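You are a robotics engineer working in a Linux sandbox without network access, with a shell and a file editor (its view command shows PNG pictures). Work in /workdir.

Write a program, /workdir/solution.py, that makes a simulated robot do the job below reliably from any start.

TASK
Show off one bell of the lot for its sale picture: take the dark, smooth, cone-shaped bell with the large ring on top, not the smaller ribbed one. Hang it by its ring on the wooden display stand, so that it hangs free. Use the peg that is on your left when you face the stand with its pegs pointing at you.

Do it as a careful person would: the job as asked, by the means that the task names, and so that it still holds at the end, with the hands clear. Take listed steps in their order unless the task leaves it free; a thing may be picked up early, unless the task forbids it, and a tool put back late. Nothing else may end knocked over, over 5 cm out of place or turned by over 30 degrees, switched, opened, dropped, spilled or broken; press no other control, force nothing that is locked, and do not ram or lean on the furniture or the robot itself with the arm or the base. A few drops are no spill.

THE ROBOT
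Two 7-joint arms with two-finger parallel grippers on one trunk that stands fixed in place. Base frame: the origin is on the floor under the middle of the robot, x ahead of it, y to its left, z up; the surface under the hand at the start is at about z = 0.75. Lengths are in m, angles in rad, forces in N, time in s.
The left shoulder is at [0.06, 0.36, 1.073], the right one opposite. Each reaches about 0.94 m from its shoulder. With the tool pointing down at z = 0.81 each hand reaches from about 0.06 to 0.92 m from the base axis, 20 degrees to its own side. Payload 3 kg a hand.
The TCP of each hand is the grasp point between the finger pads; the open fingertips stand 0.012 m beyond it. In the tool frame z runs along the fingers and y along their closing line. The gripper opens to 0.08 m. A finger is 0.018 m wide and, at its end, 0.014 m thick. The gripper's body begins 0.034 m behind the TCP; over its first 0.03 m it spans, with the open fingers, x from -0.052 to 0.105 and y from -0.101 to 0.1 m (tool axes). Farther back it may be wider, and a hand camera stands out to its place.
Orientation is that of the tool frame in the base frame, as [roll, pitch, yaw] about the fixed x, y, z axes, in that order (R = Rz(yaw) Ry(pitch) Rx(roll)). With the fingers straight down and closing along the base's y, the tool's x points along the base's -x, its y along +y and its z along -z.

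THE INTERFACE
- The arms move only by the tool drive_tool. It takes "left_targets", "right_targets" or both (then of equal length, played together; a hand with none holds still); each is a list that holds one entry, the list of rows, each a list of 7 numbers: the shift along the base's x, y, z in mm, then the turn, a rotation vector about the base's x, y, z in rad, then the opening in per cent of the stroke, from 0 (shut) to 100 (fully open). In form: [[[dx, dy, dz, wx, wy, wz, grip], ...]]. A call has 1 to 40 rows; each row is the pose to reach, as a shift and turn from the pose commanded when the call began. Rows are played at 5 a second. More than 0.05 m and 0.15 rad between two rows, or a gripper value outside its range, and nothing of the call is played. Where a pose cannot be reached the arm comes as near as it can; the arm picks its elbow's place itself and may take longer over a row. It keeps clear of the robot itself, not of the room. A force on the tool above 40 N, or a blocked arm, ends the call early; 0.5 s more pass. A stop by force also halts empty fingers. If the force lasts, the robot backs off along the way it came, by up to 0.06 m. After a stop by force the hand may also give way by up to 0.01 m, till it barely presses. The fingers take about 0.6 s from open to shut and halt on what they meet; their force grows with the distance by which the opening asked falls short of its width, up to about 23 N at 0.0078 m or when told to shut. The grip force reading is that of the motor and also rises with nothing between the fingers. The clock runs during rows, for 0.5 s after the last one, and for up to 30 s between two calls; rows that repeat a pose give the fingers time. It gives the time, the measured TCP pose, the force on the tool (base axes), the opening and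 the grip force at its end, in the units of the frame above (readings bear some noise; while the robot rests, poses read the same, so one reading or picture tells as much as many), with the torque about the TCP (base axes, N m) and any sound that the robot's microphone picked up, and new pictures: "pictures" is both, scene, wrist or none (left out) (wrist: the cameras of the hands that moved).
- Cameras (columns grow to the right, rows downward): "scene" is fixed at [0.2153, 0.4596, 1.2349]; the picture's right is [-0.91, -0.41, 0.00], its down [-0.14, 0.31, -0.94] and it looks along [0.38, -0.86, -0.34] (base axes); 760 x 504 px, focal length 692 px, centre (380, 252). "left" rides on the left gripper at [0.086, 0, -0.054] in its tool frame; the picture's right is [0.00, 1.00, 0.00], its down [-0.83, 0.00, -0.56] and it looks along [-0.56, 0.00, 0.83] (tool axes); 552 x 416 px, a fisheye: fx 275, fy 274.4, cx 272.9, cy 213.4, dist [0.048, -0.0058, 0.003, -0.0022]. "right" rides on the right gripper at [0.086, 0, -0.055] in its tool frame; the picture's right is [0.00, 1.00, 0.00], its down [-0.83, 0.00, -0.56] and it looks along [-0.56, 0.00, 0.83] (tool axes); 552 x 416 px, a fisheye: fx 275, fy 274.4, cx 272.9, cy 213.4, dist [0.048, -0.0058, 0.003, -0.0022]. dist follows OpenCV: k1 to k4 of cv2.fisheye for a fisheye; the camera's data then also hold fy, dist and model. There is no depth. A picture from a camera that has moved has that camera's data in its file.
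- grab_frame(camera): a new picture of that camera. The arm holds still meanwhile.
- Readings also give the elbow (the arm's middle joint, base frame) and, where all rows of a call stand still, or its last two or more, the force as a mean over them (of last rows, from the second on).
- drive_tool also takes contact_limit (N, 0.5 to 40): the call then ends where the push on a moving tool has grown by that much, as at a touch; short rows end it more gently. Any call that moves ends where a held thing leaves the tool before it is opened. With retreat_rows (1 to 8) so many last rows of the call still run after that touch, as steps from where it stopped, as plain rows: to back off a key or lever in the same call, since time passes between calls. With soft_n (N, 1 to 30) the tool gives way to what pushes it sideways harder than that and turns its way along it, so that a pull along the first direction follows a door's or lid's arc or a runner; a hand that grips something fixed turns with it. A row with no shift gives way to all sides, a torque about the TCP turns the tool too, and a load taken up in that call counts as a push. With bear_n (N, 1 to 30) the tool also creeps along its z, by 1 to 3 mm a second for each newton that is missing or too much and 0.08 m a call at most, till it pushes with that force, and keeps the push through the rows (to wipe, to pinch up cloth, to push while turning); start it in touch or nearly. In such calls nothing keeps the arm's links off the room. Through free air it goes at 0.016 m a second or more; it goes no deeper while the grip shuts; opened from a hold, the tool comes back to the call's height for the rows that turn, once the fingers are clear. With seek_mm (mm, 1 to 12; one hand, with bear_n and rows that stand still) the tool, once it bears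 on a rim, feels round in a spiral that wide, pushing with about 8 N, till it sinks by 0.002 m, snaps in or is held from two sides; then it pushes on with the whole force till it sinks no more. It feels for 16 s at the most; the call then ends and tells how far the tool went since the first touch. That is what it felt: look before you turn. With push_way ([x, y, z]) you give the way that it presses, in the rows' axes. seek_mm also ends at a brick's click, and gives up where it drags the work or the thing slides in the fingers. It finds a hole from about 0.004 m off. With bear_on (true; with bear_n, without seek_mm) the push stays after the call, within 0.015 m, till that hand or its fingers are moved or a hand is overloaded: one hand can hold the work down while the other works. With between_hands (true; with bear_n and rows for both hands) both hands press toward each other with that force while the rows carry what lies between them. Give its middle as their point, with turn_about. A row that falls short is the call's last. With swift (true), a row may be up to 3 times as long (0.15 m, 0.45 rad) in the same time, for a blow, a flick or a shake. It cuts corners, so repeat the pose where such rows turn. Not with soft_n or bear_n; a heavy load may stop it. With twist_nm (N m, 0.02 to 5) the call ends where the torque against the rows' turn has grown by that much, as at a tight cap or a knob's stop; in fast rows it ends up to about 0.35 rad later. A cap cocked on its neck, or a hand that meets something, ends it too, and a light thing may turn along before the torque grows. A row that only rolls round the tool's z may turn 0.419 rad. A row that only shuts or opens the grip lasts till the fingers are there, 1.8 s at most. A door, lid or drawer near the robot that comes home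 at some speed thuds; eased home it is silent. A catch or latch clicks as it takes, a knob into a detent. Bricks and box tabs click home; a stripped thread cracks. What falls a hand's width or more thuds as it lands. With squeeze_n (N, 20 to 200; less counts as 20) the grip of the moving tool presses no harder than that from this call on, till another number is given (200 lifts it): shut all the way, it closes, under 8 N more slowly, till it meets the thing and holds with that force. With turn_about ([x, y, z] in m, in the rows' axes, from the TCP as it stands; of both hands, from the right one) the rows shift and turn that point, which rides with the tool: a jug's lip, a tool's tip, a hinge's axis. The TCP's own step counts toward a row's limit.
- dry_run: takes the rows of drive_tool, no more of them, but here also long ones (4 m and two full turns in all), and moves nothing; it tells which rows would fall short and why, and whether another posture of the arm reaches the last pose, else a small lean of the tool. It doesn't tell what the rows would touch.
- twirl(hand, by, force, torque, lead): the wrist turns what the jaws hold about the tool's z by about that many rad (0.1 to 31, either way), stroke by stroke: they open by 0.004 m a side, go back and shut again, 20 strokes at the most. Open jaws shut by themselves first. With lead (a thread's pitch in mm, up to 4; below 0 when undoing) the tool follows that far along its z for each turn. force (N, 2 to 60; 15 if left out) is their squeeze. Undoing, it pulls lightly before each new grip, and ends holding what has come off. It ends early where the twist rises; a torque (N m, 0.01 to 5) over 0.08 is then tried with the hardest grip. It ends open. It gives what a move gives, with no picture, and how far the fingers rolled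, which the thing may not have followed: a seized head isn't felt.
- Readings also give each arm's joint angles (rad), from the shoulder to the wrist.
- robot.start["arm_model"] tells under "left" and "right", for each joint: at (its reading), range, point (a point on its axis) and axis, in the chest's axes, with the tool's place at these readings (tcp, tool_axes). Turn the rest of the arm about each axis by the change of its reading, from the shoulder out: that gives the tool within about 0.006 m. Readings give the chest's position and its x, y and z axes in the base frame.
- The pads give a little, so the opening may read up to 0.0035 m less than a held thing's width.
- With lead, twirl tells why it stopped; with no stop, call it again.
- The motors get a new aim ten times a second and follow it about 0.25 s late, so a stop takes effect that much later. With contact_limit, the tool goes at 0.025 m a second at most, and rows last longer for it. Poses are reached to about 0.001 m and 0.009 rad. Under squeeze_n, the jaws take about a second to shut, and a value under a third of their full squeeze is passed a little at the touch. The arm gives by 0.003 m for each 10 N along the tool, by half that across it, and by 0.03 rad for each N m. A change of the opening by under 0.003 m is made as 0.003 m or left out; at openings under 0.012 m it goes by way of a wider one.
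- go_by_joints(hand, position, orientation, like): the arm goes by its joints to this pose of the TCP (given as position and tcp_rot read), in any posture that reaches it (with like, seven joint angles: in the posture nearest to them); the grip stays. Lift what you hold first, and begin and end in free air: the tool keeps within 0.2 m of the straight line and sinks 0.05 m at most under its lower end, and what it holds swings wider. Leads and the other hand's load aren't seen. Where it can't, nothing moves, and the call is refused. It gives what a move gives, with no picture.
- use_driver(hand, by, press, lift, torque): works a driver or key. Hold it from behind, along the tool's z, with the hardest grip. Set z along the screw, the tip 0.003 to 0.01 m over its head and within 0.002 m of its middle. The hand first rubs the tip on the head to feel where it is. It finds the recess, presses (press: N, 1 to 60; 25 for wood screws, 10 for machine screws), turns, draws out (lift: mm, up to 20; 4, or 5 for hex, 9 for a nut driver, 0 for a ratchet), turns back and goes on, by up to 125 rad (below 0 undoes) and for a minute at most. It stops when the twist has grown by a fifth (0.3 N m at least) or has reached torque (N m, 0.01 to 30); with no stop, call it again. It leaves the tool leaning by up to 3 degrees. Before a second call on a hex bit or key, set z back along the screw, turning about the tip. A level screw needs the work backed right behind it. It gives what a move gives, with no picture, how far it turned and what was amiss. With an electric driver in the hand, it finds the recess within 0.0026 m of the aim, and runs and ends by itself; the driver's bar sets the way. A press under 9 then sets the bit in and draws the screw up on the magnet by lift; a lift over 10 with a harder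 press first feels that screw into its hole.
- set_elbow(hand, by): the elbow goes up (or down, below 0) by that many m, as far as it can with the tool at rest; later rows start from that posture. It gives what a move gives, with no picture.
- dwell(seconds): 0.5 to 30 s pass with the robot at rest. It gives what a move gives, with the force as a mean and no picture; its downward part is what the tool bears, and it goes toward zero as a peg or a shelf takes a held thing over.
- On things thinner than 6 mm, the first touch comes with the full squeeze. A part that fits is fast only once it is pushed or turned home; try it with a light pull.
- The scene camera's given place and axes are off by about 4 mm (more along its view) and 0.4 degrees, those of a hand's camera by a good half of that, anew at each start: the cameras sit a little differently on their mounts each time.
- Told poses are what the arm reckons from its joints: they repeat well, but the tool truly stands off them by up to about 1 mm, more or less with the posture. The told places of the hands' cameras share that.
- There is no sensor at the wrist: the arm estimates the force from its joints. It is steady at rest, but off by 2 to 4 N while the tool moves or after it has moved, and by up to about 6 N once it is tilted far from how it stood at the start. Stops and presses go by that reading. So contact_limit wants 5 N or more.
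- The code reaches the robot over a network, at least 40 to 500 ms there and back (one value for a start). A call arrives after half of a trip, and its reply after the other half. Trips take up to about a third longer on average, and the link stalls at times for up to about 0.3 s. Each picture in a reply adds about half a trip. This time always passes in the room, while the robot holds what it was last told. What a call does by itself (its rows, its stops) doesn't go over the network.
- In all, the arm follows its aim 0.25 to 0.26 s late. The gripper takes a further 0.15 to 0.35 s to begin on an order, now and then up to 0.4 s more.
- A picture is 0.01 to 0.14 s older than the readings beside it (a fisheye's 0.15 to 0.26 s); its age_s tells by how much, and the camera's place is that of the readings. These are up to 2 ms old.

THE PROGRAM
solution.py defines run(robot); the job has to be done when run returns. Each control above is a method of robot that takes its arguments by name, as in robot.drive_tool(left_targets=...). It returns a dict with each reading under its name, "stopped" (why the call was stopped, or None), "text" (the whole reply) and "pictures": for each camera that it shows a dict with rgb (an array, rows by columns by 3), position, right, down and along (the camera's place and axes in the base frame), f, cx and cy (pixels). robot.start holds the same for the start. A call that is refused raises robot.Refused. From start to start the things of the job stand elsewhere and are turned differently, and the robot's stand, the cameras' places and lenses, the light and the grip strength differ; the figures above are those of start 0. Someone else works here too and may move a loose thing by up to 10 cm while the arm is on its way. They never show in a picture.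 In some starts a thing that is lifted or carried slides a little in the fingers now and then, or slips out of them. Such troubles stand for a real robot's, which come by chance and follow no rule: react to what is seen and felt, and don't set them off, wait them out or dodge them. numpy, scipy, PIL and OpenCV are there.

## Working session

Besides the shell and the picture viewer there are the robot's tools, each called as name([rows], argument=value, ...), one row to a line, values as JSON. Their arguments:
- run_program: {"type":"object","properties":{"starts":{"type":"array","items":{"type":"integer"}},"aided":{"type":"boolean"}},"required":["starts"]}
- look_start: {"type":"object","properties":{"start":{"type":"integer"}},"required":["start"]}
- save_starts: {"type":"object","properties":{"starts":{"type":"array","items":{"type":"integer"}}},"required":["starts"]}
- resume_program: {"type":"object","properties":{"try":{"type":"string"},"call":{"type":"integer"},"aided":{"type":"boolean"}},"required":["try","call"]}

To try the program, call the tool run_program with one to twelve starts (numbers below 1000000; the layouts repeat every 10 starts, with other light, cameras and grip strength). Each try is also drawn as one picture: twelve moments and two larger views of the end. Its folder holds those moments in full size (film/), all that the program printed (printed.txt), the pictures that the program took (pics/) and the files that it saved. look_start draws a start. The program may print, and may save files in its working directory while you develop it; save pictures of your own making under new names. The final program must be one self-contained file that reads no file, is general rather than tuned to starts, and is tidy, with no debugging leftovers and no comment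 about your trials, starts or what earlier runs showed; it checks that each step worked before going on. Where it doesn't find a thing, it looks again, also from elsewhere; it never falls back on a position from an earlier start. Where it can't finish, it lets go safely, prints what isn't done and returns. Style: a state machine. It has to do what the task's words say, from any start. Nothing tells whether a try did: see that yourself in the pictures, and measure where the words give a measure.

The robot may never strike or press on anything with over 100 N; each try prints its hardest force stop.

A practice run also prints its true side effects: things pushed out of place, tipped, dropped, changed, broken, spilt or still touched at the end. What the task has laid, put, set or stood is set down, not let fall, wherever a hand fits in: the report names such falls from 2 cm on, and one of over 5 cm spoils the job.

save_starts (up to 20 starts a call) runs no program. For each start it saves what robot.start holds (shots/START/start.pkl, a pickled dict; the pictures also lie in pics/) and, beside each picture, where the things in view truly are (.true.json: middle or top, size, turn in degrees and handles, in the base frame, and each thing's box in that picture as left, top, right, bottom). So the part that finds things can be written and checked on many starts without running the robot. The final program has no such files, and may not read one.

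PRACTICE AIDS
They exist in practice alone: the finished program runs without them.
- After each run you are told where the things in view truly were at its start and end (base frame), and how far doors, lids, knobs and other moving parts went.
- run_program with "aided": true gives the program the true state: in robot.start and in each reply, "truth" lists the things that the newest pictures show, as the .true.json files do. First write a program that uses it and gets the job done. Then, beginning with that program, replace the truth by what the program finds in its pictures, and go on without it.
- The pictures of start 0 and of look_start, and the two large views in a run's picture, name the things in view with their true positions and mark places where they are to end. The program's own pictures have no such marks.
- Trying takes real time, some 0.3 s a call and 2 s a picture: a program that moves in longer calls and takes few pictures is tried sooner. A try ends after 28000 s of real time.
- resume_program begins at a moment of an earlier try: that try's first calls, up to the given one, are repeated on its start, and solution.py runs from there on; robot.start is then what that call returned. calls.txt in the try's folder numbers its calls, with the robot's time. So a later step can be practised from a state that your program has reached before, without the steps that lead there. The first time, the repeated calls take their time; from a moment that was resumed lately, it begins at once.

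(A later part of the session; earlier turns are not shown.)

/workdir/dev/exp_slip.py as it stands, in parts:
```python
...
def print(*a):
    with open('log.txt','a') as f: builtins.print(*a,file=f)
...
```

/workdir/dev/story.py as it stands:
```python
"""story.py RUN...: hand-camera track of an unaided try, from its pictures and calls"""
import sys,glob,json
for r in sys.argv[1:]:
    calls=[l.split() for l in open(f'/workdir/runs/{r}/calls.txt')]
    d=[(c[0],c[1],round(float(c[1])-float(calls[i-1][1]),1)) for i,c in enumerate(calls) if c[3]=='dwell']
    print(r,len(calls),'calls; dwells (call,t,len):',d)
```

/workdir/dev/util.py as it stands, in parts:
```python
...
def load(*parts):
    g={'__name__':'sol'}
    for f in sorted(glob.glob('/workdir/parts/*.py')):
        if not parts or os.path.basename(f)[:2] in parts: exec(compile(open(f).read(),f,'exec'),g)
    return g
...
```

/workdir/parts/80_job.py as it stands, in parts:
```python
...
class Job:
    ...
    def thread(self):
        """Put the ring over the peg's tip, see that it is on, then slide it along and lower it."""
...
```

run_program(starts=[120,121,122,123,124,125,126,127,128,129])

```text
start 120: the program ran to its end; ended at 347 s after 144 calls; force stops 0; side effects: none; picture: runs/034_start120/film.png
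truly, at the start (base frame, m): ring top bell middle [0.756, -0.051, 0.774], turned 89.0 degrees; left peg of the display stand top [0.464, -0.335, 0.939], turned 34.0 degrees; tiny string bell middle [0.663, 0.055, 0.761], turned to 0.1 degrees (shut 0.0, open 360.0); tiny chain bell middle [0.675, -0.083, 0.756], turned to 0.0 degrees (shut 0.0, open 360.0); postal scale tare button middle [0.544, -0.585, 0.769], slid to -0.0 (shut 0.0, open 0.002); mini cow bell clip jaw middle [0.804, -0.099, 0.793], turned to -0.0 degrees (shut 0.0, open 32.0); display stand middle [0.505, -0.306, 0.849], turned 34.0 degrees; brass turtle middle [0.633, 0.261, 0.757], turned -50.0 degrees; small string bell middle [0.79, 0.115, 0.764], turned to -3.0 degrees (shut 0.0, open 360.0); pen middle [0.565, -0.675, 0.755], turned -30.0 degrees; mini cow bell clip middle [0.809, -0.098, 0.787], turned to -0.6 degrees (shut -55.0, open 55.0); postal scale middle [0.63, -0.53, 0.759], turned -90.0 degrees; ribbed bell middle [0.805, -0.053, 0.766], turned -42.0 degrees; small chain bell clapper middle [0.713, -0.184, 0.753], turned to 0.0 degrees (shut -26.0, open 26.0); small chain bell middle [0.726, -0.181, 0.756], turned to -0.2 degrees (shut 0.0, open 360.0); totem pole bell middle [0.867, -0.001, 0.802], turned -69.0 degrees
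truly, at the end (base frame, m): ring top bell middle [0.464, -0.334, 0.922], turned -149.0 degrees; left peg of the display stand top [0.464, -0.335, 0.939], turned 34.0 degrees; display stand middle [0.505, -0.306, 0.849], turned 34.0 degrees; postal scale tare button middle [0.544, -0.585, 0.769], slid to -0.0 (shut 0.0, open 0.002); large poly bag middle [0.612, 0.394, 0.752]; ball can lid middle [0.779, 0.485, 0.957], turned -55.0 degrees
truly, parts that move: tiny string bell turns from 0 (shut) to 360 (open) degrees: 0.1 at the start, 0.1 to 0.1 on the way, 0.1 at the end; tiny chain bell turns from 0 (shut) to 360 (open) degrees: 0 at the start, 0 to 0 on the way, 0 at the end; postal scale tare button slides from 0 (shut) to 2 (open) mm: -0 at the start, -0 to -0 on the way, -0 at the end; mini cow bell clip jaw turns from 0 (shut) to 32 (open) degrees: -0 at the start, -0 to -0 on the way, -0 at the end; small string bell turns from 0 (shut) to 360 (open) degrees: -3 at the start, -3 to -3 on the way, -3 at the end; mini cow bell clip turns from -55 (shut) to 55 (open) degrees: -0.6 at the start, -0.6 to -0.6 on the way, -0.6 at the end; small chain bell clapper turns from -26 (shut) to 26 (open) degrees: 0 at the start, 0 to 0 on the way, 0 at the end; small chain bell turns from 0 (shut) to 360 (open) degrees: -0.2 at the start, -0.2 to -0.2 on the way, -0.2 at the end
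The bell hangs by its ring on the left peg.

start 121: the program ran to its end; ended at 101 s after 49 calls; force stops 0; side effects: none; picture: runs/034_start121/film.png
truly, at the start (base frame, m): ring top bell middle [0.902, 0.158, 0.774], turned 83.0 degrees; left peg of the display stand top [0.578, -0.152, 0.939], turned 114.0 degrees; display stand middle [0.556, -0.107, 0.849], turned 114.0 degrees; ball can lid middle [0.729, 0.585, 0.957], turned -55.0 degrees; brass turtle middle [0.583, 0.361, 0.757], turned -50.0 degrees; tennis ball middle [0.73, 0.583, 0.918], turned -90.0 degrees; small string bell middle [0.74, 0.215, 0.764], turned to -3.0 degrees (shut 0.0, open 360.0); tiny string bell middle [0.613, 0.154, 0.761], turned to 0.1 degrees (shut 0.0, open 360.0); small chain bell middle [0.676, -0.081, 0.756], turned to -0.2 degrees (shut 0.0, open 360.0); iron frog figurine middle [0.698, 0.49, 0.767], turned -120.0 degrees; totem pole bell middle [0.817, 0.099, 0.802], turned -69.0 degrees; medium string bell middle [0.856, 0.258, 0.765], turned to -0.1 degrees (shut 0.0, open 360.0); tennis ball can middle [0.729, 0.585, 0.854], turned -55.0 degrees; medium chain bell middle [0.75, -0.103, 0.757], turned to -1.3 degrees (shut 0.0, open 360.0); iron horse figurine middle [0.807, 0.499, 0.792], turned -78.0 degrees; mini cow bell clip jaw middle [0.772, -0.036, 0.793], turned to -0.0 degrees (shut 0.0, open 32.0)
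truly, at the end (base frame, m): ring top bell middle [0.577, -0.153, 0.922], turned 99.0 degrees; left peg of the display stand top [0.575, -0.154, 0.939], turned 113.0 degrees; postal scale tare button middle [0.494, -0.485, 0.769], slid to -0.0 (shut 0.0, open 0.002); pen middle [0.515, -0.575, 0.755], turned -30.0 degrees; postal scale middle [0.58, -0.43, 0.759], turned -90.0 degrees; large poly bag middle [0.563, 0.494, 0.752]; ball can lid middle [0.729, 0.585, 0.957], turned -55.0 degrees; brass turtle middle [0.583, 0.361, 0.757], turned -50.0 degrees; tennis ball middle [0.73, 0.583, 0.918], turned -90.0 degrees
truly, parts that move: small string bell turns from 0 (shut) to 360 (open) degrees: -3 at the start, -3 to -3 on the way, -3 at the end; tiny string bell turns from 0 (shut) to 360 (open) degrees: 0.1 at the start, 0.1 to 0.1 on the way, 0.1 at the end; small chain bell turns from 0 (shut) to 360 (open) degrees: -0.2 at the start, -0.2 to -0.2 on the way, -0.2 at the end; medium string bell turns from 0 (shut) to 360 (open) degrees: -0.1 at the start, -0.1 to -0.1 on the way, -0.1 at the end; medium chain bell turns from 0 (shut) to 360 (open) degrees: -1.3 at the start, -1.3 to -1.3 on the way, -1.3 at the end; mini cow bell clip jaw turns from 0 (shut) to 32 (open) degrees: -0 at the start, -0 to -0 on the way, -0 at the end; mini cow bell clip jaw turns from 0 (shut) to 32 (open) degrees: -0 at the start, -0 to -0 on the way, -0 at the end; large chain bell turns from 0 (shut) to 360 (open) degrees: 0.3 at the start, 0.3 to 0.3 on the way, 0.3 at the end
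The bell hangs by its ring on the left peg.

start 122: the program ran to its end; ended at 121 s after 52 calls; force stops 0; side effects: none; picture: runs/034_start122/film.png
truly, at the start (base frame, m): ring top bell middle [0.743, 0.054, 0.774], turned 94.0 degrees; left peg of the display stand top [0.434, -0.011, 0.939], turned 47.0 degrees; ball can lid middle [0.729, 0.535, 0.957], turned -55.0 degrees; tennis ball middle [0.73, 0.533, 0.918], turned -90.0 degrees; small chain bell middle [0.676, -0.131, 0.756], turned to -0.2 degrees (shut 0.0, open 360.0); display stand middle [0.467, 0.027, 0.849], turned 47.0 degrees; tiny chain bell middle [0.625, -0.033, 0.756], turned to 0.0 degrees (shut 0.0, open 360.0); small string bell middle [0.74, 0.165, 0.764], turned to -3.0 degrees (shut 0.0, open 360.0); brass turtle middle [0.583, 0.311, 0.757], turned -50.0 degrees; tiny string bell middle [0.613, 0.104, 0.761], turned to 0.1 degrees (shut 0.0, open 360.0); medium chain bell middle [0.75, -0.153, 0.757], turned to -1.3 degrees (shut 0.0, open 360.0); postal scale middle [0.58, -0.48, 0.759], turned -90.0 degrees; mini cow bell clip jaw middle [0.772, -0.086, 0.793], turned to -0.0 degrees (shut 0.0, open 32.0); mini cow bell clip jaw middle [0.754, -0.049, 0.793], turned to -0.0 degrees (shut 0.0, open 32.0); mini cow bell clip middle [0.777, -0.085, 0.787], turned to -0.6 degrees (shut -55.0, open 55.0); mini cow bell clip middle [0.759, -0.048, 0.787], turned to -0.6 degrees (shut -55.0, open 55.0)
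truly, at the end (base frame, m): ring top bell middle [0.432, -0.009, 0.921], turned -132.0 degrees; left peg of the display stand top [0.434, -0.011, 0.939], turned 47.0 degrees; postal scale tare button middle [0.494, -0.535, 0.769], slid to -0.0 (shut 0.0, open 0.002); ball can lid middle [0.729, 0.535, 0.957], turned -55.0 degrees; large poly bag middle [0.563, 0.444, 0.752]; postal scale middle [0.58, -0.48, 0.759], turned -90.0 degrees; tennis ball middle [0.73, 0.533, 0.918], turned -90.0 degrees; pen middle [0.515, -0.625, 0.755], turned -30.0 degrees; brass turtle middle [0.583, 0.311, 0.757], turned -50.0 degrees; brass fish middle [0.569, 0.612, 0.757], turned -70.0 degrees
truly, parts that move: small chain bell turns from 0 (shut) to 360 (open) degrees: -0.2 at the start, -0.2 to -0.2 on the way, -0.2 at the end; tiny chain bell turns from 0 (shut) to 360 (open) degrees: 0 at the start, 0 to 0 on the way, 0 at the end; small string bell turns from 0 (shut) to 360 (open) degrees: -3 at the start, -3 to -3 on the way, -3 at the end; tiny string bell turns from 0 (shut) to 360 (open) degrees: 0.1 at the start, 0.1 to 0.1 on the way, 0.1 at the end; medium chain bell turns from 0 (shut) to 360 (open) degrees: -1.3 at the start, -1.3 to -1.3 on the way, -1.3 at the end; mini cow bell clip jaw turns from 0 (shut) to 32 (open) degrees: -0 at the start, -0 to -0 on the way, -0 at the end; mini cow bell clip jaw turns from 0 (shut) to 32 (open) degrees: -0 at the start, -0 to -0 on the way, -0 at the end; mini cow bell clip turns from -55 (shut) to 55 (open) degrees: -0.6 at the start, -0.6 to -0.6 on the way, -0.6 at the end
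The bell hangs by its ring on the left peg.

start 123: the program ran to its end; ended at 118 s after 56 calls; force stops 0; side effects: none; picture: runs/034_start123/film.png
truly, at the start (base frame, m): ring top bell middle [0.843, 0.142, 0.774], turned 69.0 degrees; left peg of the display stand top [0.504, 0.054, 0.939], turned -24.0 degrees; ball can lid middle [0.729, 0.535, 0.957], turned -55.0 degrees; brass turtle middle [0.583, 0.311, 0.757], turned -50.0 degrees; tennis ball middle [0.73, 0.533, 0.918], turned -90.0 degrees; large poly bag middle [0.563, 0.444, 0.752]; iron frog figurine middle [0.698, 0.44, 0.767], turned -120.0 degrees; tiny string bell clapper middle [0.6, 0.111, 0.755], turned to 0.1 degrees (shut -26.0, open 26.0); tiny string bell middle [0.613, 0.104, 0.761], turned to 0.1 degrees (shut 0.0, open 360.0); tennis ball can middle [0.729, 0.535, 0.854], turned -55.0 degrees; display stand middle [0.55, 0.035, 0.849], turned -24.0 degrees; small chain bell middle [0.676, -0.131, 0.756], turned to -0.2 degrees (shut 0.0, open 360.0); small string bell clapper middle [0.727, 0.171, 0.756], turned to -5.7 degrees (shut -28.0, open 28.0); small string bell middle [0.74, 0.165, 0.764], turned to -3.0 degrees (shut 0.0, open 360.0); tiny chain bell middle [0.625, -0.033, 0.756], turned to 0.0 degrees (shut 0.0, open 360.0); iron horse figurine middle [0.807, 0.449, 0.792], turned -78.0 degrees
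truly, at the end (base frame, m): ring top bell middle [0.504, 0.056, 0.922], turned -175.0 degrees; left peg of the display stand top [0.504, 0.054, 0.939], turned -24.0 degrees; postal scale tare button middle [0.494, -0.535, 0.769], slid to -0.0 (shut 0.0, open 0.002); ball can lid middle [0.729, 0.535, 0.957], turned -55.0 degrees; large poly bag middle [0.563, 0.444, 0.752]; postal scale middle [0.58, -0.48, 0.759], turned -90.0 degrees; pen middle [0.515, -0.625, 0.755], turned -30.0 degrees; tennis ball middle [0.73, 0.533, 0.918], turned -90.0 degrees; brass turtle middle [0.583, 0.311, 0.757], turned -50.0 degrees
truly, parts that move: tiny string bell clapper turns from -26 (shut) to 26 (open) degrees: 0.1 at the start, 0.1 to 0.1 on the way, 0.1 at the end; tiny string bell turns from 0 (shut) to 360 (open) degrees: 0.1 at the start, 0.1 to 0.1 on the way, 0.1 at the end; small chain bell turns from 0 (shut) to 360 (open) degrees: -0.2 at the start, -0.2 to -0.2 on the way, -0.2 at the end; small string bell clapper turns from -28 (shut) to 28 (open) degrees: -5.7 at the start, -5.7 to -5.7 on the way, -5.7 at the end; small string bell turns from 0 (shut) to 360 (open) degrees: -3 at the start, -3 to -3 on the way, -3 at the end; tiny chain bell turns from 0 (shut) to 360 (open) degrees: 0 at the start, 0 to 0 on the way, 0 at the end; postal scale tare button slides from 0 (shut) to 2 (open) mm: -0 at the start, -0 to -0 on the way, -0 at the end; mini cow bell clip jaw turns from 0 (shut) to 32 (open) degrees: -0 at the start, -0 to -0 on the way, -0 at the end
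The bell hangs by its ring on the left peg.

start 124: the program ran to its end; ended at 199 s after 88 calls; force stops 0; side effects: none; picture: runs/034_start124/film.png
truly, at the start (base frame, m): ring top bell middle [0.895, 0.129, 0.774], turned -90.0 degrees; left peg of the display stand top [0.45, 0.034, 0.939], turned 41.0 degrees; brass turtle middle [0.583, 0.311, 0.757], turned -50.0 degrees; display stand middle [0.487, 0.068, 0.849], turned 41.0 degrees; tiny string bell middle [0.613, 0.104, 0.761], turned to 0.1 degrees (shut 0.0, open 360.0); tiny string bell clapper middle [0.6, 0.111, 0.755], turned to 0.1 degrees (shut -26.0, open 26.0); ball can lid middle [0.729, 0.535, 0.957], turned -55.0 degrees; tennis ball middle [0.73, 0.533, 0.918], turned -90.0 degrees; small string bell clapper middle [0.727, 0.171, 0.756], turned to -5.7 degrees (shut -28.0, open 28.0); large poly bag middle [0.563, 0.444, 0.752]; small string bell middle [0.74, 0.165, 0.764], turned to -3.0 degrees (shut 0.0, open 360.0); iron frog figurine middle [0.698, 0.44, 0.767], turned -120.0 degrees; tennis ball can middle [0.729, 0.535, 0.854], turned -55.0 degrees; small chain bell middle [0.676, -0.131, 0.756], turned to -0.2 degrees (shut 0.0, open 360.0); tiny chain bell middle [0.625, -0.033, 0.756], turned to 0.0 degrees (shut 0.0, open 360.0); iron horse figurine middle [0.807, 0.449, 0.792], turned -78.0 degrees
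truly, at the end (base frame, m): ring top bell middle [0.449, 0.035, 0.922], turned -140.0 degrees; left peg of the display stand top [0.45, 0.034, 0.939], turned 41.0 degrees; postal scale tare button middle [0.494, -0.535, 0.769], slid to -0.0 (shut 0.0, open 0.002); large poly bag middle [0.563, 0.444, 0.752]; postal scale middle [0.58, -0.48, 0.759], turned -90.0 degrees; tennis ball middle [0.73, 0.533, 0.918], turned -90.0 degrees; pen middle [0.515, -0.625, 0.755], turned -30.0 degrees; brass turtle middle [0.583, 0.311, 0.757], turned -50.0 degrees
truly, parts that move: tiny string bell turns from 0 (shut) to 360 (open) degrees: 0.1 at the start, 0.1 to 0.1 on the way, 0.1 at the end; tiny string bell clapper turns from -26 (shut) to 26 (open) degrees: 0.1 at the start, 0.1 to 0.1 on the way, 0.1 at the end; small string bell clapper turns from -28 (shut) to 28 (open) degrees: -5.7 at the start, -5.7 to -5.7 on the way, -5.7 at the end; small string bell turns from 0 (shut) to 360 (open) degrees: -3 at the start, -3 to -3 on the way, -3 at the end; small chain bell turns from 0 (shut) to 360 (open) degrees: -0.2 at the start, -0.2 to -0.2 on the way, -0.2 at the end; tiny chain bell turns from 0 (shut) to 360 (open) degrees: 0 at the start, 0 to 0 on the way, 0 at the end; mini cow bell clip jaw turns from 0 (shut) to 32 (open) degrees: -0 at the start, -0 to -0 on the way, -0 at the end; mini cow bell clip jaw turns from 0 (shut) to 32 (open) degrees: -0 at the start, -0 to -0 on the way, -0 at the end
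The bell hangs by its ring on the left peg.

start 125: the program ran to its end; ended at 120 s after 55 calls; force stops 0; side effects: none; picture: runs/034_start125/film.png
truly, at the start (base frame, m): ring top bell middle [0.867, -0.264, 0.774], turned -130.0 degrees; left peg of the display stand top [0.461, 0.012, 0.939], turned -7.0 degrees; tiny string bell middle [0.613, 0.054, 0.761], turned to 0.1 degrees (shut 0.0, open 360.0); display stand middle [0.511, 0.007, 0.849], turned -7.0 degrees; brass turtle middle [0.583, 0.261, 0.757], turned -50.0 degrees; postal scale middle [0.58, -0.53, 0.759], turned -90.0 degrees; small string bell middle [0.74, 0.115, 0.764], turned to -3.0 degrees (shut 0.0, open 360.0); postal scale tare button middle [0.494, -0.585, 0.769], slid to -0.0 (shut 0.0, open 0.002); ball can lid middle [0.729, 0.485, 0.957], turned -55.0 degrees; tennis ball middle [0.73, 0.483, 0.918], turned -90.0 degrees; totem pole bell middle [0.817, -0.001, 0.802], turned -69.0 degrees; iron frog figurine middle [0.698, 0.39, 0.767], turned -120.0 degrees; large poly bag middle [0.563, 0.394, 0.752]; tiny chain bell middle [0.625, -0.083, 0.756], turned to 0.0 degrees (shut 0.0, open 360.0); medium string bell middle [0.856, 0.158, 0.765], turned to -0.1 degrees (shut 0.0, open 360.0); pen middle [0.515, -0.675, 0.755], turned -30.0 degrees
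truly, at the end (base frame, m): ring top bell middle [0.462, 0.016, 0.922], turned 140.0 degrees; left peg of the display stand top [0.462, 0.014, 0.939], turned -8.0 degrees; postal scale tare button middle [0.494, -0.585, 0.769], slid to -0.0 (shut 0.0, open 0.002); ball can lid middle [0.729, 0.485, 0.957], turned -55.0 degrees; large poly bag middle [0.563, 0.394, 0.752]; tennis ball middle [0.73, 0.483, 0.918], turned -90.0 degrees; postal scale middle [0.58, -0.53, 0.759], turned -90.0 degrees; brass fish middle [0.569, 0.562, 0.757], turned -70.0 degrees; poly bag with a brass fish middle [0.571, 0.564, 0.755]
truly, parts that move: tiny string bell turns from 0 (shut) to 360 (open) degrees: 0.1 at the start, 0.1 to 0.1 on the way, 0.1 at the end; small string bell turns from 0 (shut) to 360 (open) degrees: -3 at the start, -3 to -3 on the way, -3 at the end; postal scale tare button slides from 0 (shut) to 2 (open) mm: -0 at the start, -0 to -0 on the way, -0 at the end; tiny chain bell turns from 0 (shut) to 360 (open) degrees: 0 at the start, 0 to 0 on the way, 0 at the end; medium string bell turns from 0 (shut) to 360 (open) degrees: -0.1 at the start, -0.1 to -0.1 on the way, -0.1 at the end; small chain bell turns from 0 (shut) to 360 (open) degrees: -0.2 at the start, -0.2 to -0.2 on the way, -0.2 at the end; mini cow bell clip jaw turns from 0 (shut) to 32 (open) degrees: -0 at the start, -0 to -0 on the way, -0 at the end; mini cow bell clip turns from -55 (shut) to 55 (open) degrees: -0.6 at the start, -0.6 to -0.6 on the way, -0.6 at the end
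The bell hangs by its ring on the left peg.

start 126: the program ran to its end; ended at 628 s after 284 calls; force stops 0; side effects: none; picture: runs/034_start126/film.png
truly, at the start (base frame, m): ring top bell middle [0.77, 0.202, 0.774], turned -93.0 degrees; left peg of the display stand top [0.429, -0.057, 0.939], turned -43.0 degrees; brass turtle middle [0.583, 0.311, 0.757], turned -50.0 degrees; ball can lid middle [0.729, 0.535, 0.957], turned -55.0 degrees; tennis ball middle [0.73, 0.533, 0.918], turned -90.0 degrees; large poly bag middle [0.562, 0.444, 0.752]; tiny string bell middle [0.613, 0.105, 0.761], turned to 0.1 degrees (shut 0.0, open 360.0); iron frog figurine middle [0.698, 0.44, 0.767], turned -120.0 degrees; small string bell middle [0.74, 0.165, 0.764], turned to -3.0 degrees (shut 0.0, open 360.0); small chain bell clapper middle [0.663, -0.134, 0.753], turned to 0.0 degrees (shut -26.0, open 26.0); small chain bell middle [0.676, -0.131, 0.756], turned to -0.2 degrees (shut 0.0, open 360.0); tennis ball can middle [0.729, 0.535, 0.854], turned -55.0 degrees; postal scale middle [0.58, -0.48, 0.759], turned -90.0 degrees; makeup brush middle [0.74, -0.37, 0.766], turned -10.0 degrees; display stand middle [0.467, -0.09, 0.849], turned -43.0 degrees; medium chain bell clapper middle [0.736, -0.155, 0.754], turned to 0.0 degrees (shut -25.0, open 25.0)
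truly, at the end (base frame, m): ring top bell middle [0.335, -0.382, 0.758], turned -15.0 degrees; left peg of the display stand top [0.438, -0.048, 0.939], turned -47.0 degrees; postal scale tare button middle [0.494, -0.535, 0.769], slid to -0.0 (shut 0.0, open 0.002); large poly bag middle [0.562, 0.444, 0.752]; postal scale middle [0.58, -0.48, 0.759], turned -90.0 degrees; tennis ball middle [0.73, 0.533, 0.918], turned -90.0 degrees; pen middle [0.515, -0.625, 0.755], turned -30.0 degrees; brass turtle middle [0.583, 0.311, 0.757], turned -50.0 degrees
truly, parts that move: tiny string bell turns from 0 (shut) to 360 (open) degrees: 0.1 at the start, 0.1 to 0.1 on the way, 0.1 at the end; small string bell turns from 0 (shut) to 360 (open) degrees: -3 at the start, -3 to -3 on the way, -3 at the end; small chain bell clapper turns from -26 (shut) to 26 (open) degrees: 0 at the start, 0 to 0 on the way, 0 at the end; small chain bell turns from 0 (shut) to 360 (open) degrees: -0.2 at the start, -0.2 to -0.2 on the way, -0.2 at the end; medium chain bell clapper turns from -25 (shut) to 25 (open) degrees: 0 at the start, 0 to 0 on the way, 0 at the end; medium chain bell turns from 0 (shut) to 360 (open) degrees: -1.3 at the start, -1.3 to -1.3 on the way, -1.3 at the end; large chain bell turns from 0 (shut) to 360 (open) degrees: 0.3 at the start, 0.3 to 0.3 on the way, 0.3 at the end; mini cow bell clip jaw turns from 0 (shut) to 32 (open) degrees: -0 at the start, -0 to -0 on the way, -0 at the end
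Not done: the bell does not hang on the left peg, because the arm fell short of its aim.

start 127: the program ran to its end; ended at 112 s after 47 calls; force stops 0; side effects: none; picture: runs/034_start127/film.png
truly, at the start (base frame, m): ring top bell middle [0.843, 0.061, 0.774], turned 98.0 degrees; left peg of the display stand top [0.623, -0.074, 0.939], turned 104.0 degrees; postal scale tare button middle [0.644, -0.285, 0.769], slid to -0.0 (shut 0.0, open 0.002); pen middle [0.665, -0.375, 0.755], turned -30.0 degrees; postal scale middle [0.73, -0.23, 0.759], turned -90.0 degrees; display stand middle [0.609, -0.026, 0.849], turned 104.0 degrees; packing card middle [0.68, -0.51, 0.75], turned -93.0 degrees; tiny chain bell middle [0.775, 0.217, 0.756], turned to 0.0 degrees (shut 0.0, open 360.0); polishing cloth middle [0.818, -0.438, 0.751], its own corners [[0.74, -0.364, 0.751], [0.746, -0.511, 0.753], [0.893, -0.509, 0.753], [0.887, -0.362, 0.751]], 100% lying open; tiny string bell middle [0.763, 0.354, 0.761], turned to 0.1 degrees (shut 0.0, open 360.0); small chain bell clapper middle [0.813, 0.116, 0.753], turned to 0.0 degrees (shut -26.0, open 26.0); small chain bell middle [0.826, 0.119, 0.756], turned to -0.2 degrees (shut 0.0, open 360.0)
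truly, at the end (base frame, m): ring top bell middle [0.624, -0.074, 0.922], turned 107.0 degrees; left peg of the display stand top [0.623, -0.074, 0.939], turned 104.0 degrees
truly, parts that move: postal scale tare button slides from 0 (shut) to 2 (open) mm: -0 at the start, -0 to -0 on the way, -0 at the end; tiny chain bell turns from 0 (shut) to 360 (open) degrees: 0 at the start, 0 to 0 on the way, 0 at the end; tiny string bell turns from 0 (shut) to 360 (open) degrees: 0.1 at the start, 0.1 to 0.1 on the way, 0.1 at the end; small chain bell clapper turns from -26 (shut) to 26 (open) degrees: 0 at the start, 0 to 0 on the way, 0 at the end; small chain bell turns from 0 (shut) to 360 (open) degrees: -0.2 at the start, -0.2 to -0.2 on the way, -0.2 at the end; medium chain bell turns from 0 (shut) to 360 (open) degrees: -1.3 at the start, -1.3 to -1.3 on the way, -1.3 at the end; mini cow bell clip jaw turns from 0 (shut) to 32 (open) degrees: -0 at the start, -0 to -0 on the way, -0 at the end; large chain bell turns from 0 (shut) to 360 (open) degrees: 0.3 at the start, 0.3 to 0.3 on the way, 0.3 at the end
The bell hangs by its ring on the left peg.

start 128: the program ran to its end; ended at 237 s after 107 calls; force stops 0; side effects: none; picture: runs/034_start128/film.png
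truly, at the start (base frame, m): ring top bell middle [0.701, 0.081, 0.774], turned -123.0 degrees; left peg of the display stand top [0.545, -0.069, 0.939], turned -107.0 degrees; display stand middle [0.532, -0.117, 0.849], turned -107.0 degrees; brass turtle middle [0.583, 0.361, 0.757], turned -50.0 degrees; tiny string bell middle [0.613, 0.155, 0.761], turned to 0.1 degrees (shut 0.0, open 360.0); tiny string bell clapper middle [0.6, 0.161, 0.755], turned to 0.1 degrees (shut -26.0, open 26.0); small string bell middle [0.74, 0.215, 0.764], turned to -3.0 degrees (shut 0.0, open 360.0); postal scale middle [0.58, -0.43, 0.759], turned -90.0 degrees; small chain bell clapper middle [0.663, -0.084, 0.753], turned to 0.0 degrees (shut -26.0, open 26.0); large poly bag middle [0.562, 0.494, 0.752]; small chain bell middle [0.676, -0.081, 0.756], turned to -0.2 degrees (shut 0.0, open 360.0); postal scale tare button middle [0.494, -0.485, 0.769], slid to -0.0 (shut 0.0, open 0.002); ball can lid middle [0.729, 0.585, 0.957], turned -55.0 degrees; makeup brush middle [0.74, -0.32, 0.766], turned -10.0 degrees; iron frog figurine middle [0.698, 0.49, 0.767], turned -120.0 degrees; medium chain bell clapper middle [0.736, -0.105, 0.754], turned to 0.0 degrees (shut -25.0, open 25.0)
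truly, at the end (base frame, m): ring top bell middle [0.549, -0.071, 0.922], turned -64.0 degrees; left peg of the display stand top [0.545, -0.07, 0.939], turned -104.0 degrees; postal scale tare button middle [0.494, -0.485, 0.769], slid to -0.0 (shut 0.0, open 0.002); pen middle [0.515, -0.575, 0.755], turned -30.0 degrees; postal scale middle [0.58, -0.43, 0.759], turned -90.0 degrees; large poly bag middle [0.562, 0.494, 0.752]; brass turtle middle [0.583, 0.361, 0.757], turned -50.0 degrees; tennis ball middle [0.73, 0.583, 0.918], turned -90.0 degrees
truly, parts that move: tiny string bell turns from 0 (shut) to 360 (open) degrees: 0.1 at the start, 0.1 to 0.1 on the way, 0.1 at the end; tiny string bell clapper turns from -26 (shut) to 26 (open) degrees: 0.1 at the start, 0.1 to 0.1 on the way, 0.1 at the end; small string bell turns from 0 (shut) to 360 (open) degrees: -3 at the start, -3 to -3 on the way, -3 at the end; small chain bell clapper turns from -26 (shut) to 26 (open) degrees: 0 at the start, 0 to 0 on the way, 0 at the end; small chain bell turns from 0 (shut) to 360 (open) degrees: -0.2 at the start, -0.2 to -0.2 on the way, -0.2 at the end; postal scale tare button slides from 0 (shut) to 2 (open) mm: -0 at the start, -0 to -0 on the way, -0 at the end; medium chain bell clapper turns from -25 (shut) to 25 (open) degrees: 0 at the start, 0 to 0 on the way, 0 at the end; medium chain bell turns from 0 (shut) to 360 (open) degrees: -1.3 at the start, -1.3 to -1.3 on the way, -1.3 at the end
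The bell hangs by its ring on the left peg.

start 129: the program ran to its end; ended at 106 s after 50 calls; force stops 0; side effects: none; picture: runs/034_start129/film.png
truly, at the start (base frame, m): ring top bell middle [0.784, 0.141, 0.774], turned 107.0 degrees; left peg of the display stand top [0.587, 0.045, 0.939], turned -115.0 degrees; ball can lid middle [0.729, 0.535, 0.957], turned -55.0 degrees; tennis ball middle [0.73, 0.533, 0.918], turned -90.0 degrees; small chain bell middle [0.676, -0.131, 0.756], turned to -0.2 degrees (shut 0.0, open 360.0); mini cow bell clip jaw middle [0.772, -0.086, 0.793], turned to -0.0 degrees (shut 0.0, open 32.0); medium chain bell middle [0.75, -0.153, 0.757], turned to -1.3 degrees (shut 0.0, open 360.0); mini cow bell clip middle [0.777, -0.085, 0.787], turned to -0.6 degrees (shut -55.0, open 55.0); large chain bell middle [0.783, -0.176, 0.759], turned to 0.3 degrees (shut 0.0, open 360.0); mini cow bell clip jaw middle [0.754, -0.049, 0.793], turned to -0.0 degrees (shut 0.0, open 32.0); bead chain middle [0.792, -0.227, 0.758], turned -90.0 degrees; mini cow bell clip middle [0.759, -0.048, 0.787], turned to -0.6 degrees (shut -55.0, open 55.0); flower handle bell middle [0.819, -0.118, 0.804], turned -86.0 degrees; large poly bag middle [0.563, 0.444, 0.752]; brass turtle middle [0.583, 0.311, 0.757], turned -50.0 degrees; tennis ball can middle [0.729, 0.535, 0.854], turned -55.0 degrees
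truly, at the end (base frame, m): ring top bell middle [0.58, 0.049, 0.923], turned 105.0 degrees; left peg of the display stand top [0.588, 0.045, 0.939], turned -114.0 degrees; postal scale tare button middle [0.494, -0.535, 0.769], slid to -0.0 (shut 0.0, open 0.002); ball can lid middle [0.729, 0.535, 0.957], turned -55.0 degrees; large poly bag middle [0.563, 0.444, 0.752]; postal scale middle [0.58, -0.48, 0.759], turned -90.0 degrees; tennis ball middle [0.73, 0.533, 0.918], turned -90.0 degrees; pen middle [0.515, -0.625, 0.755], turned -30.0 degrees; brass turtle middle [0.583, 0.311, 0.757], turned -50.0 degrees; brass fish middle [0.569, 0.612, 0.757], turned -70.0 degrees
truly, parts that move: small chain bell turns from 0 (shut) to 360 (open) degrees: -0.2 at the start, -0.3 to -0.2 on the way, -0.3 at the end; mini cow bell clip jaw turns from 0 (shut) to 32 (open) degrees: -0 at the start, -0 to -0 on the way, -0 at the end; medium chain bell turns from 0 (shut) to 360 (open) degrees: -1.3 at the start, -1.3 to -1.3 on the way, -1.3 at the end; mini cow bell clip turns from -55 (shut) to 55 (open) degrees: -0.6 at the start, -0.6 to -0.6 on the way, -0.6 at the end; large chain bell turns from 0 (shut) to 360 (open) degrees: 0.3 at the start, 0.3 to 0.3 on the way, 0.3 at the end; mini cow bell clip jaw turns from 0 (shut) to 32 (open) degrees: -0 at the start, -0 to -0 on the way, -0 at the end; mini cow bell clip turns from -55 (shut) to 55 (open) degrees: -0.6 at the start, -0.6 to -0.6 on the way, -0.6 at the end; tiny chain bell turns from 0 (shut) to 360 (open) degrees: 0 at the start, 0 to 1.5 on the way, 1.5 at the end
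The bell hangs by its ring on the left peg.
```

```bash
cd /workdir; python dev/story.py $(cd runs; ls -d 034_*); awk '{printf "%s:%s:%s ", $1,$2,substr($4,1,5)}' runs/034_start126/calls.txt | sed 's/[0-9]*:[0-9.]*:grab_ /g /g' | fold -w 200 | head -30
```

```text
034_start120 144 calls; dwells (call,t,len): [('45', '101.1', 1.8), ('141', '340.6', 2.7)]
034_start121 49 calls; dwells (call,t,len): [('46', '93.8', 2.6)]
034_start122 52 calls; dwells (call,t,len): [('48', '109.9', 2.8)]
034_start123 56 calls; dwells (call,t,len): [('53', '112.0', 2.6)]
034_start124 88 calls; dwells (call,t,len): [('84', '188.3', 2.7)]
034_start125 55 calls; dwells (call,t,len): [('53', '116.3', 2.6)]
034_start126 284 calls; dwells (call,t,len): [('56', '120.3', 1.5), ('95', '205.1', 1.6), ('123', '270.2', 1.5), ('150', '327.3', 1.5), ('215', '471.0', 1.6), ('218', '477.1', 2.6), ('260', '580.6', 1.6), ('271', '605.8', 1.6), ('275', '611.7', 1.6), ('278', '616.2', 1.5), ('281', '620.6', 1.6)]
034_start127 47 calls; dwells (call,t,len): [('44', '102.5', 2.9)]
034_start128 107 calls; dwells (call,t,len): [('39', '83.0', 1.5), ('102', '227.1', 1.6), ('105', '233.3', 2.5)]
034_start129 50 calls; dwells (call,t,len): [('45', '96.4', 1.6), ('48', '102.6', 2.6)]
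1:2.4:drive 2:4.7:drive 3:5.6:set_e 4:6.5:drive g 6:9.4:drive g 8:12.1:drive g 10:15.0:drive g 12:19.5:drive 13:20.6:drive g 15:23.9:drive g 17:27.2:drive g 19:34.7:set_e 20:38.2:drive g 22:42.0:drive
 g 24:45.8:drive g 26:56.8:set_e 27:60.8:drive 28:61.8:drive 29:62.7:drive g 31:63.8:drive 32:66.1:drive g 34:70.3:drive 35:71.7:drive g 37:77.5:drive 38:80.1:drive g 40:83.8:drive g 42:87.6:drive g 4
4:95.5:drive 45:96.5:drive g 47:99.0:drive g 49:100.6:drive g 51:102.0:drive g 53:104.2:drive g 55:118.8:drive 56:120.3:dwell 57:122.5:drive 58:124.9:drive g 60:129.1:drive 61:130.5:drive g 63:136.1:d
rive 64:138.5:drive g 66:142.2:drive g 68:146.0:drive g 70:153.7:drive 71:154.6:drive g 73:162.4:drive 74:166.2:drive 75:168.5:drive 76:169.4:set_e 77:172.5:drive g 79:175.8:drive g 81:179.2:drive g 8
3:185.0:drive 84:185.9:drive g 86:188.6:drive g 88:190.2:drive g 90:191.6:drive g 92:193.8:drive g 94:203.5:drive 95:205.1:dwell 96:207.2:drive 97:209.3:drive g 99:213.5:drive 100:214.8:drive g 102:21
7.7:set_e 103:221.5:drive 104:224.5:drive g 106:228.3:drive g 108:232.1:drive g 110:244.9:drive 111:249.0:drive 112:249.9:drive g 114:252.4:drive g 116:254.0:drive g 118:255.4:drive g 120:257.7:drive 
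g 122:268.7:drive 123:270.2:dwell 124:272.4:drive 125:273.7:set_e 126:277.3:drive g 128:281.5:drive 129:282.9:drive g 131:288.3:drive 132:290.7:drive g 134:294.4:drive g 136:298.2:drive g 138:305.6:dr
ive 139:306.6:drive g 141:309.1:drive g 143:310.7:drive g 145:312.1:drive g 147:314.4:drive g 149:325.8:drive 150:327.3:dwell 151:329.5:drive 152:330.3:set_e 153:334.0:drive g 155:338.2:drive 156:339.
6:drive g 158:342.9:set_e 159:346.7:drive 160:349.1:drive g 162:352.9:drive g 164:356.6:drive g 166:363.2:drive 167:364.2:drive g 169:366.7:drive g 171:368.3:drive g 173:369.7:drive g 175:372.0:drive 
g 177:384.1:drive g 179:385.9:drive 180:388.0:drive 181:389.8:drive 182:390.9:set_e 183:394.8:drive 184:397.6:drive g 186:401.7:drive 187:403.2:drive g 189:406.0:set_e 190:409.9:drive 191:412.3:drive 
g 193:416.1:drive g 195:419.8:drive g 197:429.8:drive 198:433.5:drive 199:434.9:drive 200:435.9:drive g 202:438.4:drive g 204:440.0:drive g 206:441.4:drive g 208:443.7:drive g 210:457.1:drive g 212:46
7.3:drive g 214:469.4:drive 215:471.0:dwell 216:473.0:drive 217:474.5:drive 218:477.1:dwell g 220:481.1:drive 221:484.7:drive g 223:488.0:drive g 225:491.4:drive g 227:496.5:drive g 229:499.2:drive g 
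231:505.6:drive 232:506.8:set_e 233:510.9:drive 234:512.1:drive g 236:515.9:drive g 238:519.6:drive g 240:531.8:drive 241:535.6:drive 242:539.0:drive g 244:547.6:set_e 245:551.5:drive 246:555.3:drive 
247:557.8:drive 248:559.3:set_e 249:560.2:drive g 251:562.8:drive g 253:564.4:drive g 255:565.7:drive g 257:568.0:drive g 259:579.0:drive 260:580.6:dwell 261:582.5:drive 262:583.6:set_e 263:587.6:driv
e g 265:591.8:drive 266:593.2:drive g 268:598.1:drive 269:599.3:set_e 270:604.2:drive 271:605.8:dwell 272:608.0:drive 273:609.3:set_e 274:610.1:drive 275:611.7:dwell 276:613.8:drive 277:614.7:drive 27
8:616.2:dwell 279:618.2:drive 280:619.0:drive 281:620.6:dwell 282:622.7:drive 283:623.6:drive 284:628.4:drive 
```

View /workdir/runs/034_start126/film.png

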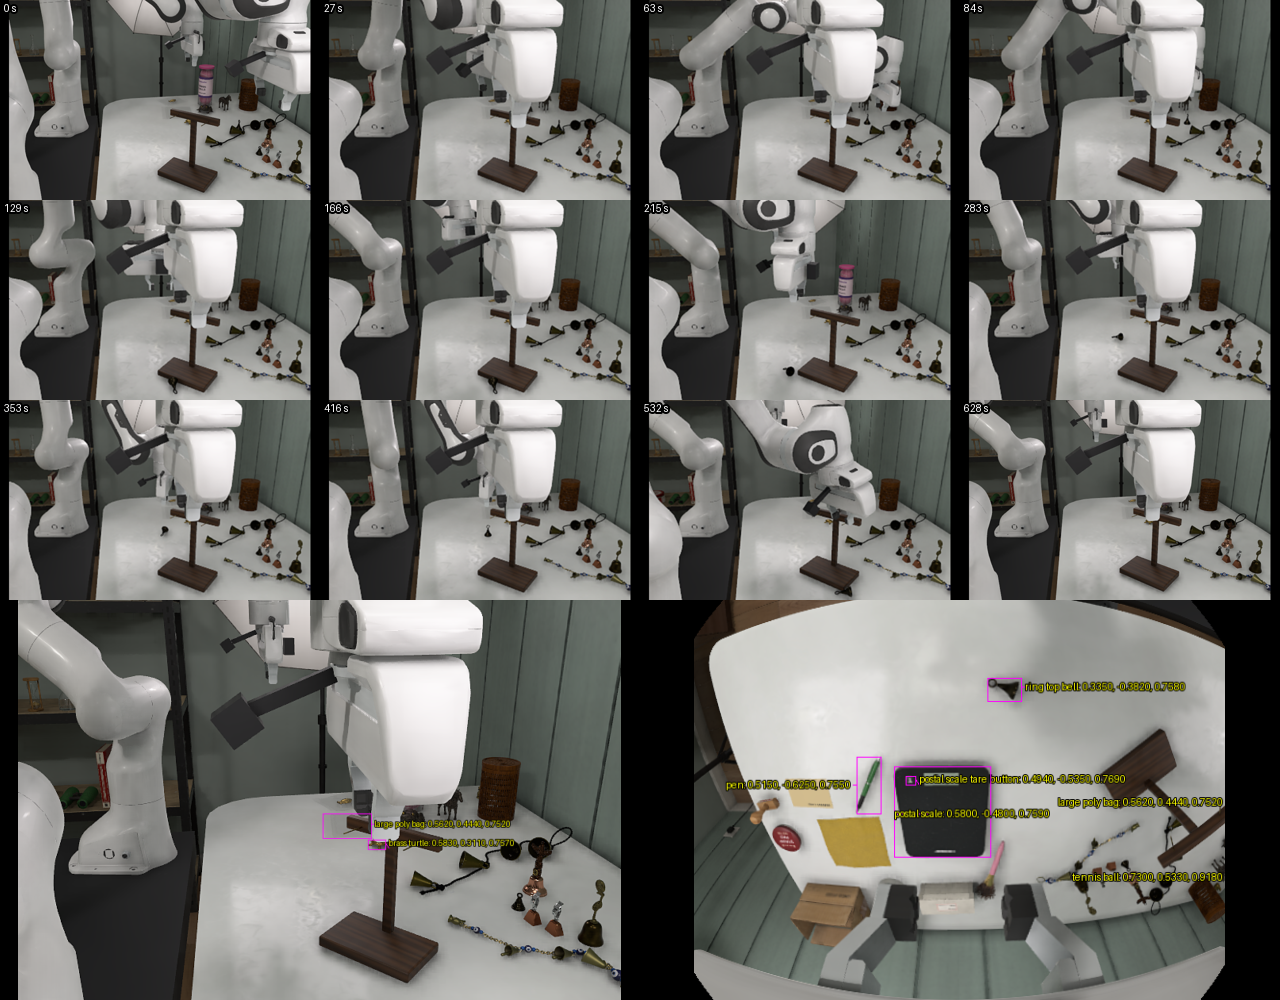

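```bash
cd /workdir && cat > solution.py <<'E'
def run(robot):
    s=robot.start
    t=s.get('text','')
    print('\n'.join(l for l in t.split('\n') if not l.startswith(('right_','chest'))))
E
python - <<'E'
import json,glob
for f in sorted(glob.glob('/workdir/runs/034_start126/pics/*.json'))[-8:]:
    j=json.load(open(f)); print(f.split('/')[-1],j['position'],j['along'],j['right'])
E
```

```text
281_right.json [0.4806, -0.096, 1.0929] [0.0082, 0.0026, -1.0] [0.3499, -0.9368, 0.0005]
289_right.json [0.5024, -0.1907, 0.9198] [0.0119, -0.0128, -0.9999] [0.6014, 0.799, -0.003]
291_right.json [0.4852, -0.179, 0.8853] [0.0203, -0.0139, -0.9997] [0.5934, 0.8049, 0.0008]
293_right.json [0.4765, -0.173, 0.8695] [0.0201, -0.0141, -0.9997] [0.6005, 0.7996, 0.0008]
295_right.json [0.4729, -0.1707, 0.8612] [0.0132, -0.004, -0.9999] [0.6007, 0.7995, 0.0047]
297_right.json [0.4729, -0.1708, 0.8613] [0.0132, -0.0041, -0.9999] [0.6007, 0.7994, 0.0046]
303_right.json [0.3346, -0.5641, 1.095] [0.4192, 0.3734, -0.8276] [-0.6654, 0.7465, -0.0003]
307_right.json [0.4021, -0.325, 1.0947] [0.1724, -0.5333, -0.8282] [0.9541, 0.2994, 0.0058]
```

resume_program(try="034_start126", call=270)

```text
start 126: the program ran to its end; ended at 604 s after 0 calls; force stops 0; side effects: none; picture: runs/035_start126/film.png
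truly, at the start (base frame, m): ring top bell middle [0.77, 0.202, 0.774], turned -93.0 degrees; left peg of the display stand top [0.429, -0.057, 0.939], turned -43.0 degrees; brass turtle middle [0.583, 0.311, 0.757], turned -50.0 degrees; ball can lid middle [0.729, 0.535, 0.957], turned -55.0 degrees; tennis ball middle [0.73, 0.533, 0.918], turned -90.0 degrees; large poly bag middle [0.562, 0.444, 0.752]; tiny string bell middle [0.613, 0.105, 0.761], turned to 0.1 degrees (shut 0.0, open 360.0); iron frog figurine middle [0.698, 0.44, 0.767], turned -120.0 degrees; small string bell middle [0.74, 0.165, 0.764], turned to -3.0 degrees (shut 0.0, open 360.0); small chain bell clapper middle [0.663, -0.134, 0.753], turned to 0.0 degrees (shut -26.0, open 26.0); small chain bell middle [0.676, -0.131, 0.756], turned to -0.2 degrees (shut 0.0, open 360.0); tennis ball can middle [0.729, 0.535, 0.854], turned -55.0 degrees; postal scale middle [0.58, -0.48, 0.759], turned -90.0 degrees; makeup brush middle [0.74, -0.37, 0.766], turned -10.0 degrees; display stand middle [0.467, -0.09, 0.849], turned -43.0 degrees; medium chain bell clapper middle [0.736, -0.155, 0.754], turned to 0.0 degrees (shut -25.0, open 25.0)
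truly, at the end (base frame, m): ring top bell middle [0.335, -0.382, 0.758], turned -15.0 degrees; display stand middle [0.474, -0.084, 0.849], turned -47.0 degrees; postal scale tare button middle [0.494, -0.535, 0.769], slid to -0.0 (shut 0.0, open 0.002); postal scale middle [0.58, -0.48, 0.759], turned -90.0 degrees; pen middle [0.515, -0.625, 0.755], turned -30.0 degrees; small chain bell clapper middle [0.663, -0.134, 0.753], turned to 0.0 degrees (shut -26.0, open 26.0); small chain bell middle [0.676, -0.131, 0.756], turned to -0.2 degrees (shut 0.0, open 360.0); tiny chain bell middle [0.625, -0.033, 0.756], turned to 0.0 degrees (shut 0.0, open 360.0)
truly, parts that move: tiny string bell turns from 0 (shut) to 360 (open) degrees: 0.1 at the start, 0.1 to 0.1 on the way, 0.1 at the end; small string bell turns from 0 (shut) to 360 (open) degrees: -3 at the start, -3 to -3 on the way, -3 at the end; small chain bell clapper turns from -26 (shut) to 26 (open) degrees: 0 at the start, 0 to 0 on the way, 0 at the end; small chain bell turns from 0 (shut) to 360 (open) degrees: -0.2 at the start, -0.2 to -0.2 on the way, -0.2 at the end; medium chain bell clapper turns from -25 (shut) to 25 (open) degrees: 0 at the start, 0 to 0 on the way, 0 at the end; medium chain bell turns from 0 (shut) to 360 (open) degrees: -1.3 at the start, -1.3 to -1.3 on the way, -1.3 at the end; large chain bell turns from 0 (shut) to 360 (open) degrees: 0.3 at the start, 0.3 to 0.3 on the way, 0.3 at the end; mini cow bell clip jaw turns from 0 (shut) to 32 (open) degrees: -0 at the start, -0 to -0 on the way, -0 at the end
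time_s: 604.2
left_position: [0.3365, -0.3046, 0.9159]
left_tcp_rot: [-3.14, -0.002, -2.873]
left_force: [-2.0, -0.3, 1.9]
left_wrist_torque: [-0.1, -0.06, 0.0]
left_grip_width: 0.036
left_grip_force: 0.1
left_joint angles: [0.745, 0.782, 0.574, 1.442, -0.456, 1.051, 1.682]
left_elbow: [0.2292, 0.1429, 1.2478]
left hand out of reach, approached as far as the arm can: row 21 (row 21: the arm would meet the other arm; short by 0.042 m and 0.017 rad)
left joints allow a turn about the tool's z of: [5.585, -0.524]
```

```bash
cd /workdir && cat > dev/threadpics.py <<'E'
"""threadpics.py RUN:CALL ...: crops of the two pictures before that call and the one after"""
import sys,glob,json
from PIL import Image,ImageDraw
rows=[]
for a in sys.argv[1:]:
    r,c=a.split(':'); c=int(c)
    calls=[l.split() for l in open(f'/workdir/runs/{r}/calls.txt')]
    n=sum(1 for l in calls[:c] if l[3]=='grab_frame')
    fs=[f for f in sorted(glob.glob(f'/workdir/runs/{r}/pics/*.png')) if '/000_' not in f]
    rows.append((a,fs[n-3:n+1]))
W,H=360,330
im=Image.new('RGB',(W*4,H*len(rows)))
for j,(a,fs) in enumerate(rows):
    for i,f in enumerate(fs):
        im.paste(Image.open(f).crop((185,200,365,365)).resize((W,H),Image.BICUBIC),(W*i,H*j))
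        ImageDraw.Draw(im).text((W*i+3,H*j+3),a+' '+f.split('/')[-1],fill=(255,0,0))
im.save('/tmp/thread.png')
E
for s in 121 125 128 129; do echo $s; tail -14 runs/034_start$s/calls.txt | awk '{printf "%s:%s:%s ", $1,$2,substr($4,1,5)}'; echo; done; python dev/threadpics.py 034_start126:214 034_start121:42 034_start125:49 034_start129:44; sed -n 1,145p parts/20_shapes.py | grep -n -E "RING_|WIRE|PEG_" | head -30
```

```text
121
36:65.2:drive 37:65.3:grab_ 38:80.5:drive 39:80.6:grab_ 40:82.9:drive 41:83.1:grab_ 42:84.8:drive 43:87.4:drive 44:89.6:drive 45:91.2:drive 46:93.8:dwell 47:94.0:grab_ 48:97.7:drive 49:100.6:drive 
125
42:88.4:grab_ 43:91.2:drive 44:91.2:grab_ 45:104.3:drive 46:104.3:grab_ 47:106.6:drive 48:106.6:grab_ 49:108.3:drive 50:110.2:drive 51:112.2:drive 52:113.7:drive 53:116.3:dwell 54:116.3:grab_ 55:119.8:drive 
128
94:205.3:grab_ 95:208.2:drive 96:208.2:grab_ 97:221.6:drive 98:221.6:grab_ 99:223.9:drive 100:223.9:grab_ 101:225.5:drive 102:227.1:dwell 103:229.2:drive 104:230.8:drive 105:233.3:dwell 106:233.4:grab_ 107:237.1:drive 
129
37:66.5:grab_ 38:81.5:drive 39:81.6:grab_ 40:91.0:drive 41:91.1:grab_ 42:93.4:drive 43:93.5:grab_ 44:94.8:drive 45:96.4:dwell 46:98.4:drive 47:100.0:drive 48:102.6:dwell 49:102.7:grab_ 50:106.2:drive 
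41:    RING_MIDDLE = np.array([0, 0, 0.0396])
42:    RING_RADIUS = 0.0060
43:    WIRE_RADIUS = 0.0013
61:            patches.append((part, self.RING_MIDDLE + self.RING_RADIUS * out + self.WIRE_RADIUS * normals, normals))
69:        ring = np.hypot(np.hypot(y, z - self.RING_MIDDLE[2]) - self.RING_RADIUS, x) - self.WIRE_RADIUS
94:    PEG_ROOT = np.array([-0.050, 0.0230, 0.1872])
95:    PEG_TIP = np.array([-0.050, -0.0263, 0.1922])
96:    PEG_RADIUS = 0.0011
97:    PEG_BOXES = np.array([[[x - 0.002, -0.027, 0.185], [x + 0.002, 0.023, 0.194]] for x in (-0.05, 0.05)])
98:    SOLIDS = np.vstack([BOXES, PEG_BOXES])
118:        return self.PEG_TIP + np.multiply.outer(depth, unit(self.PEG_ROOT - self.PEG_TIP))
```

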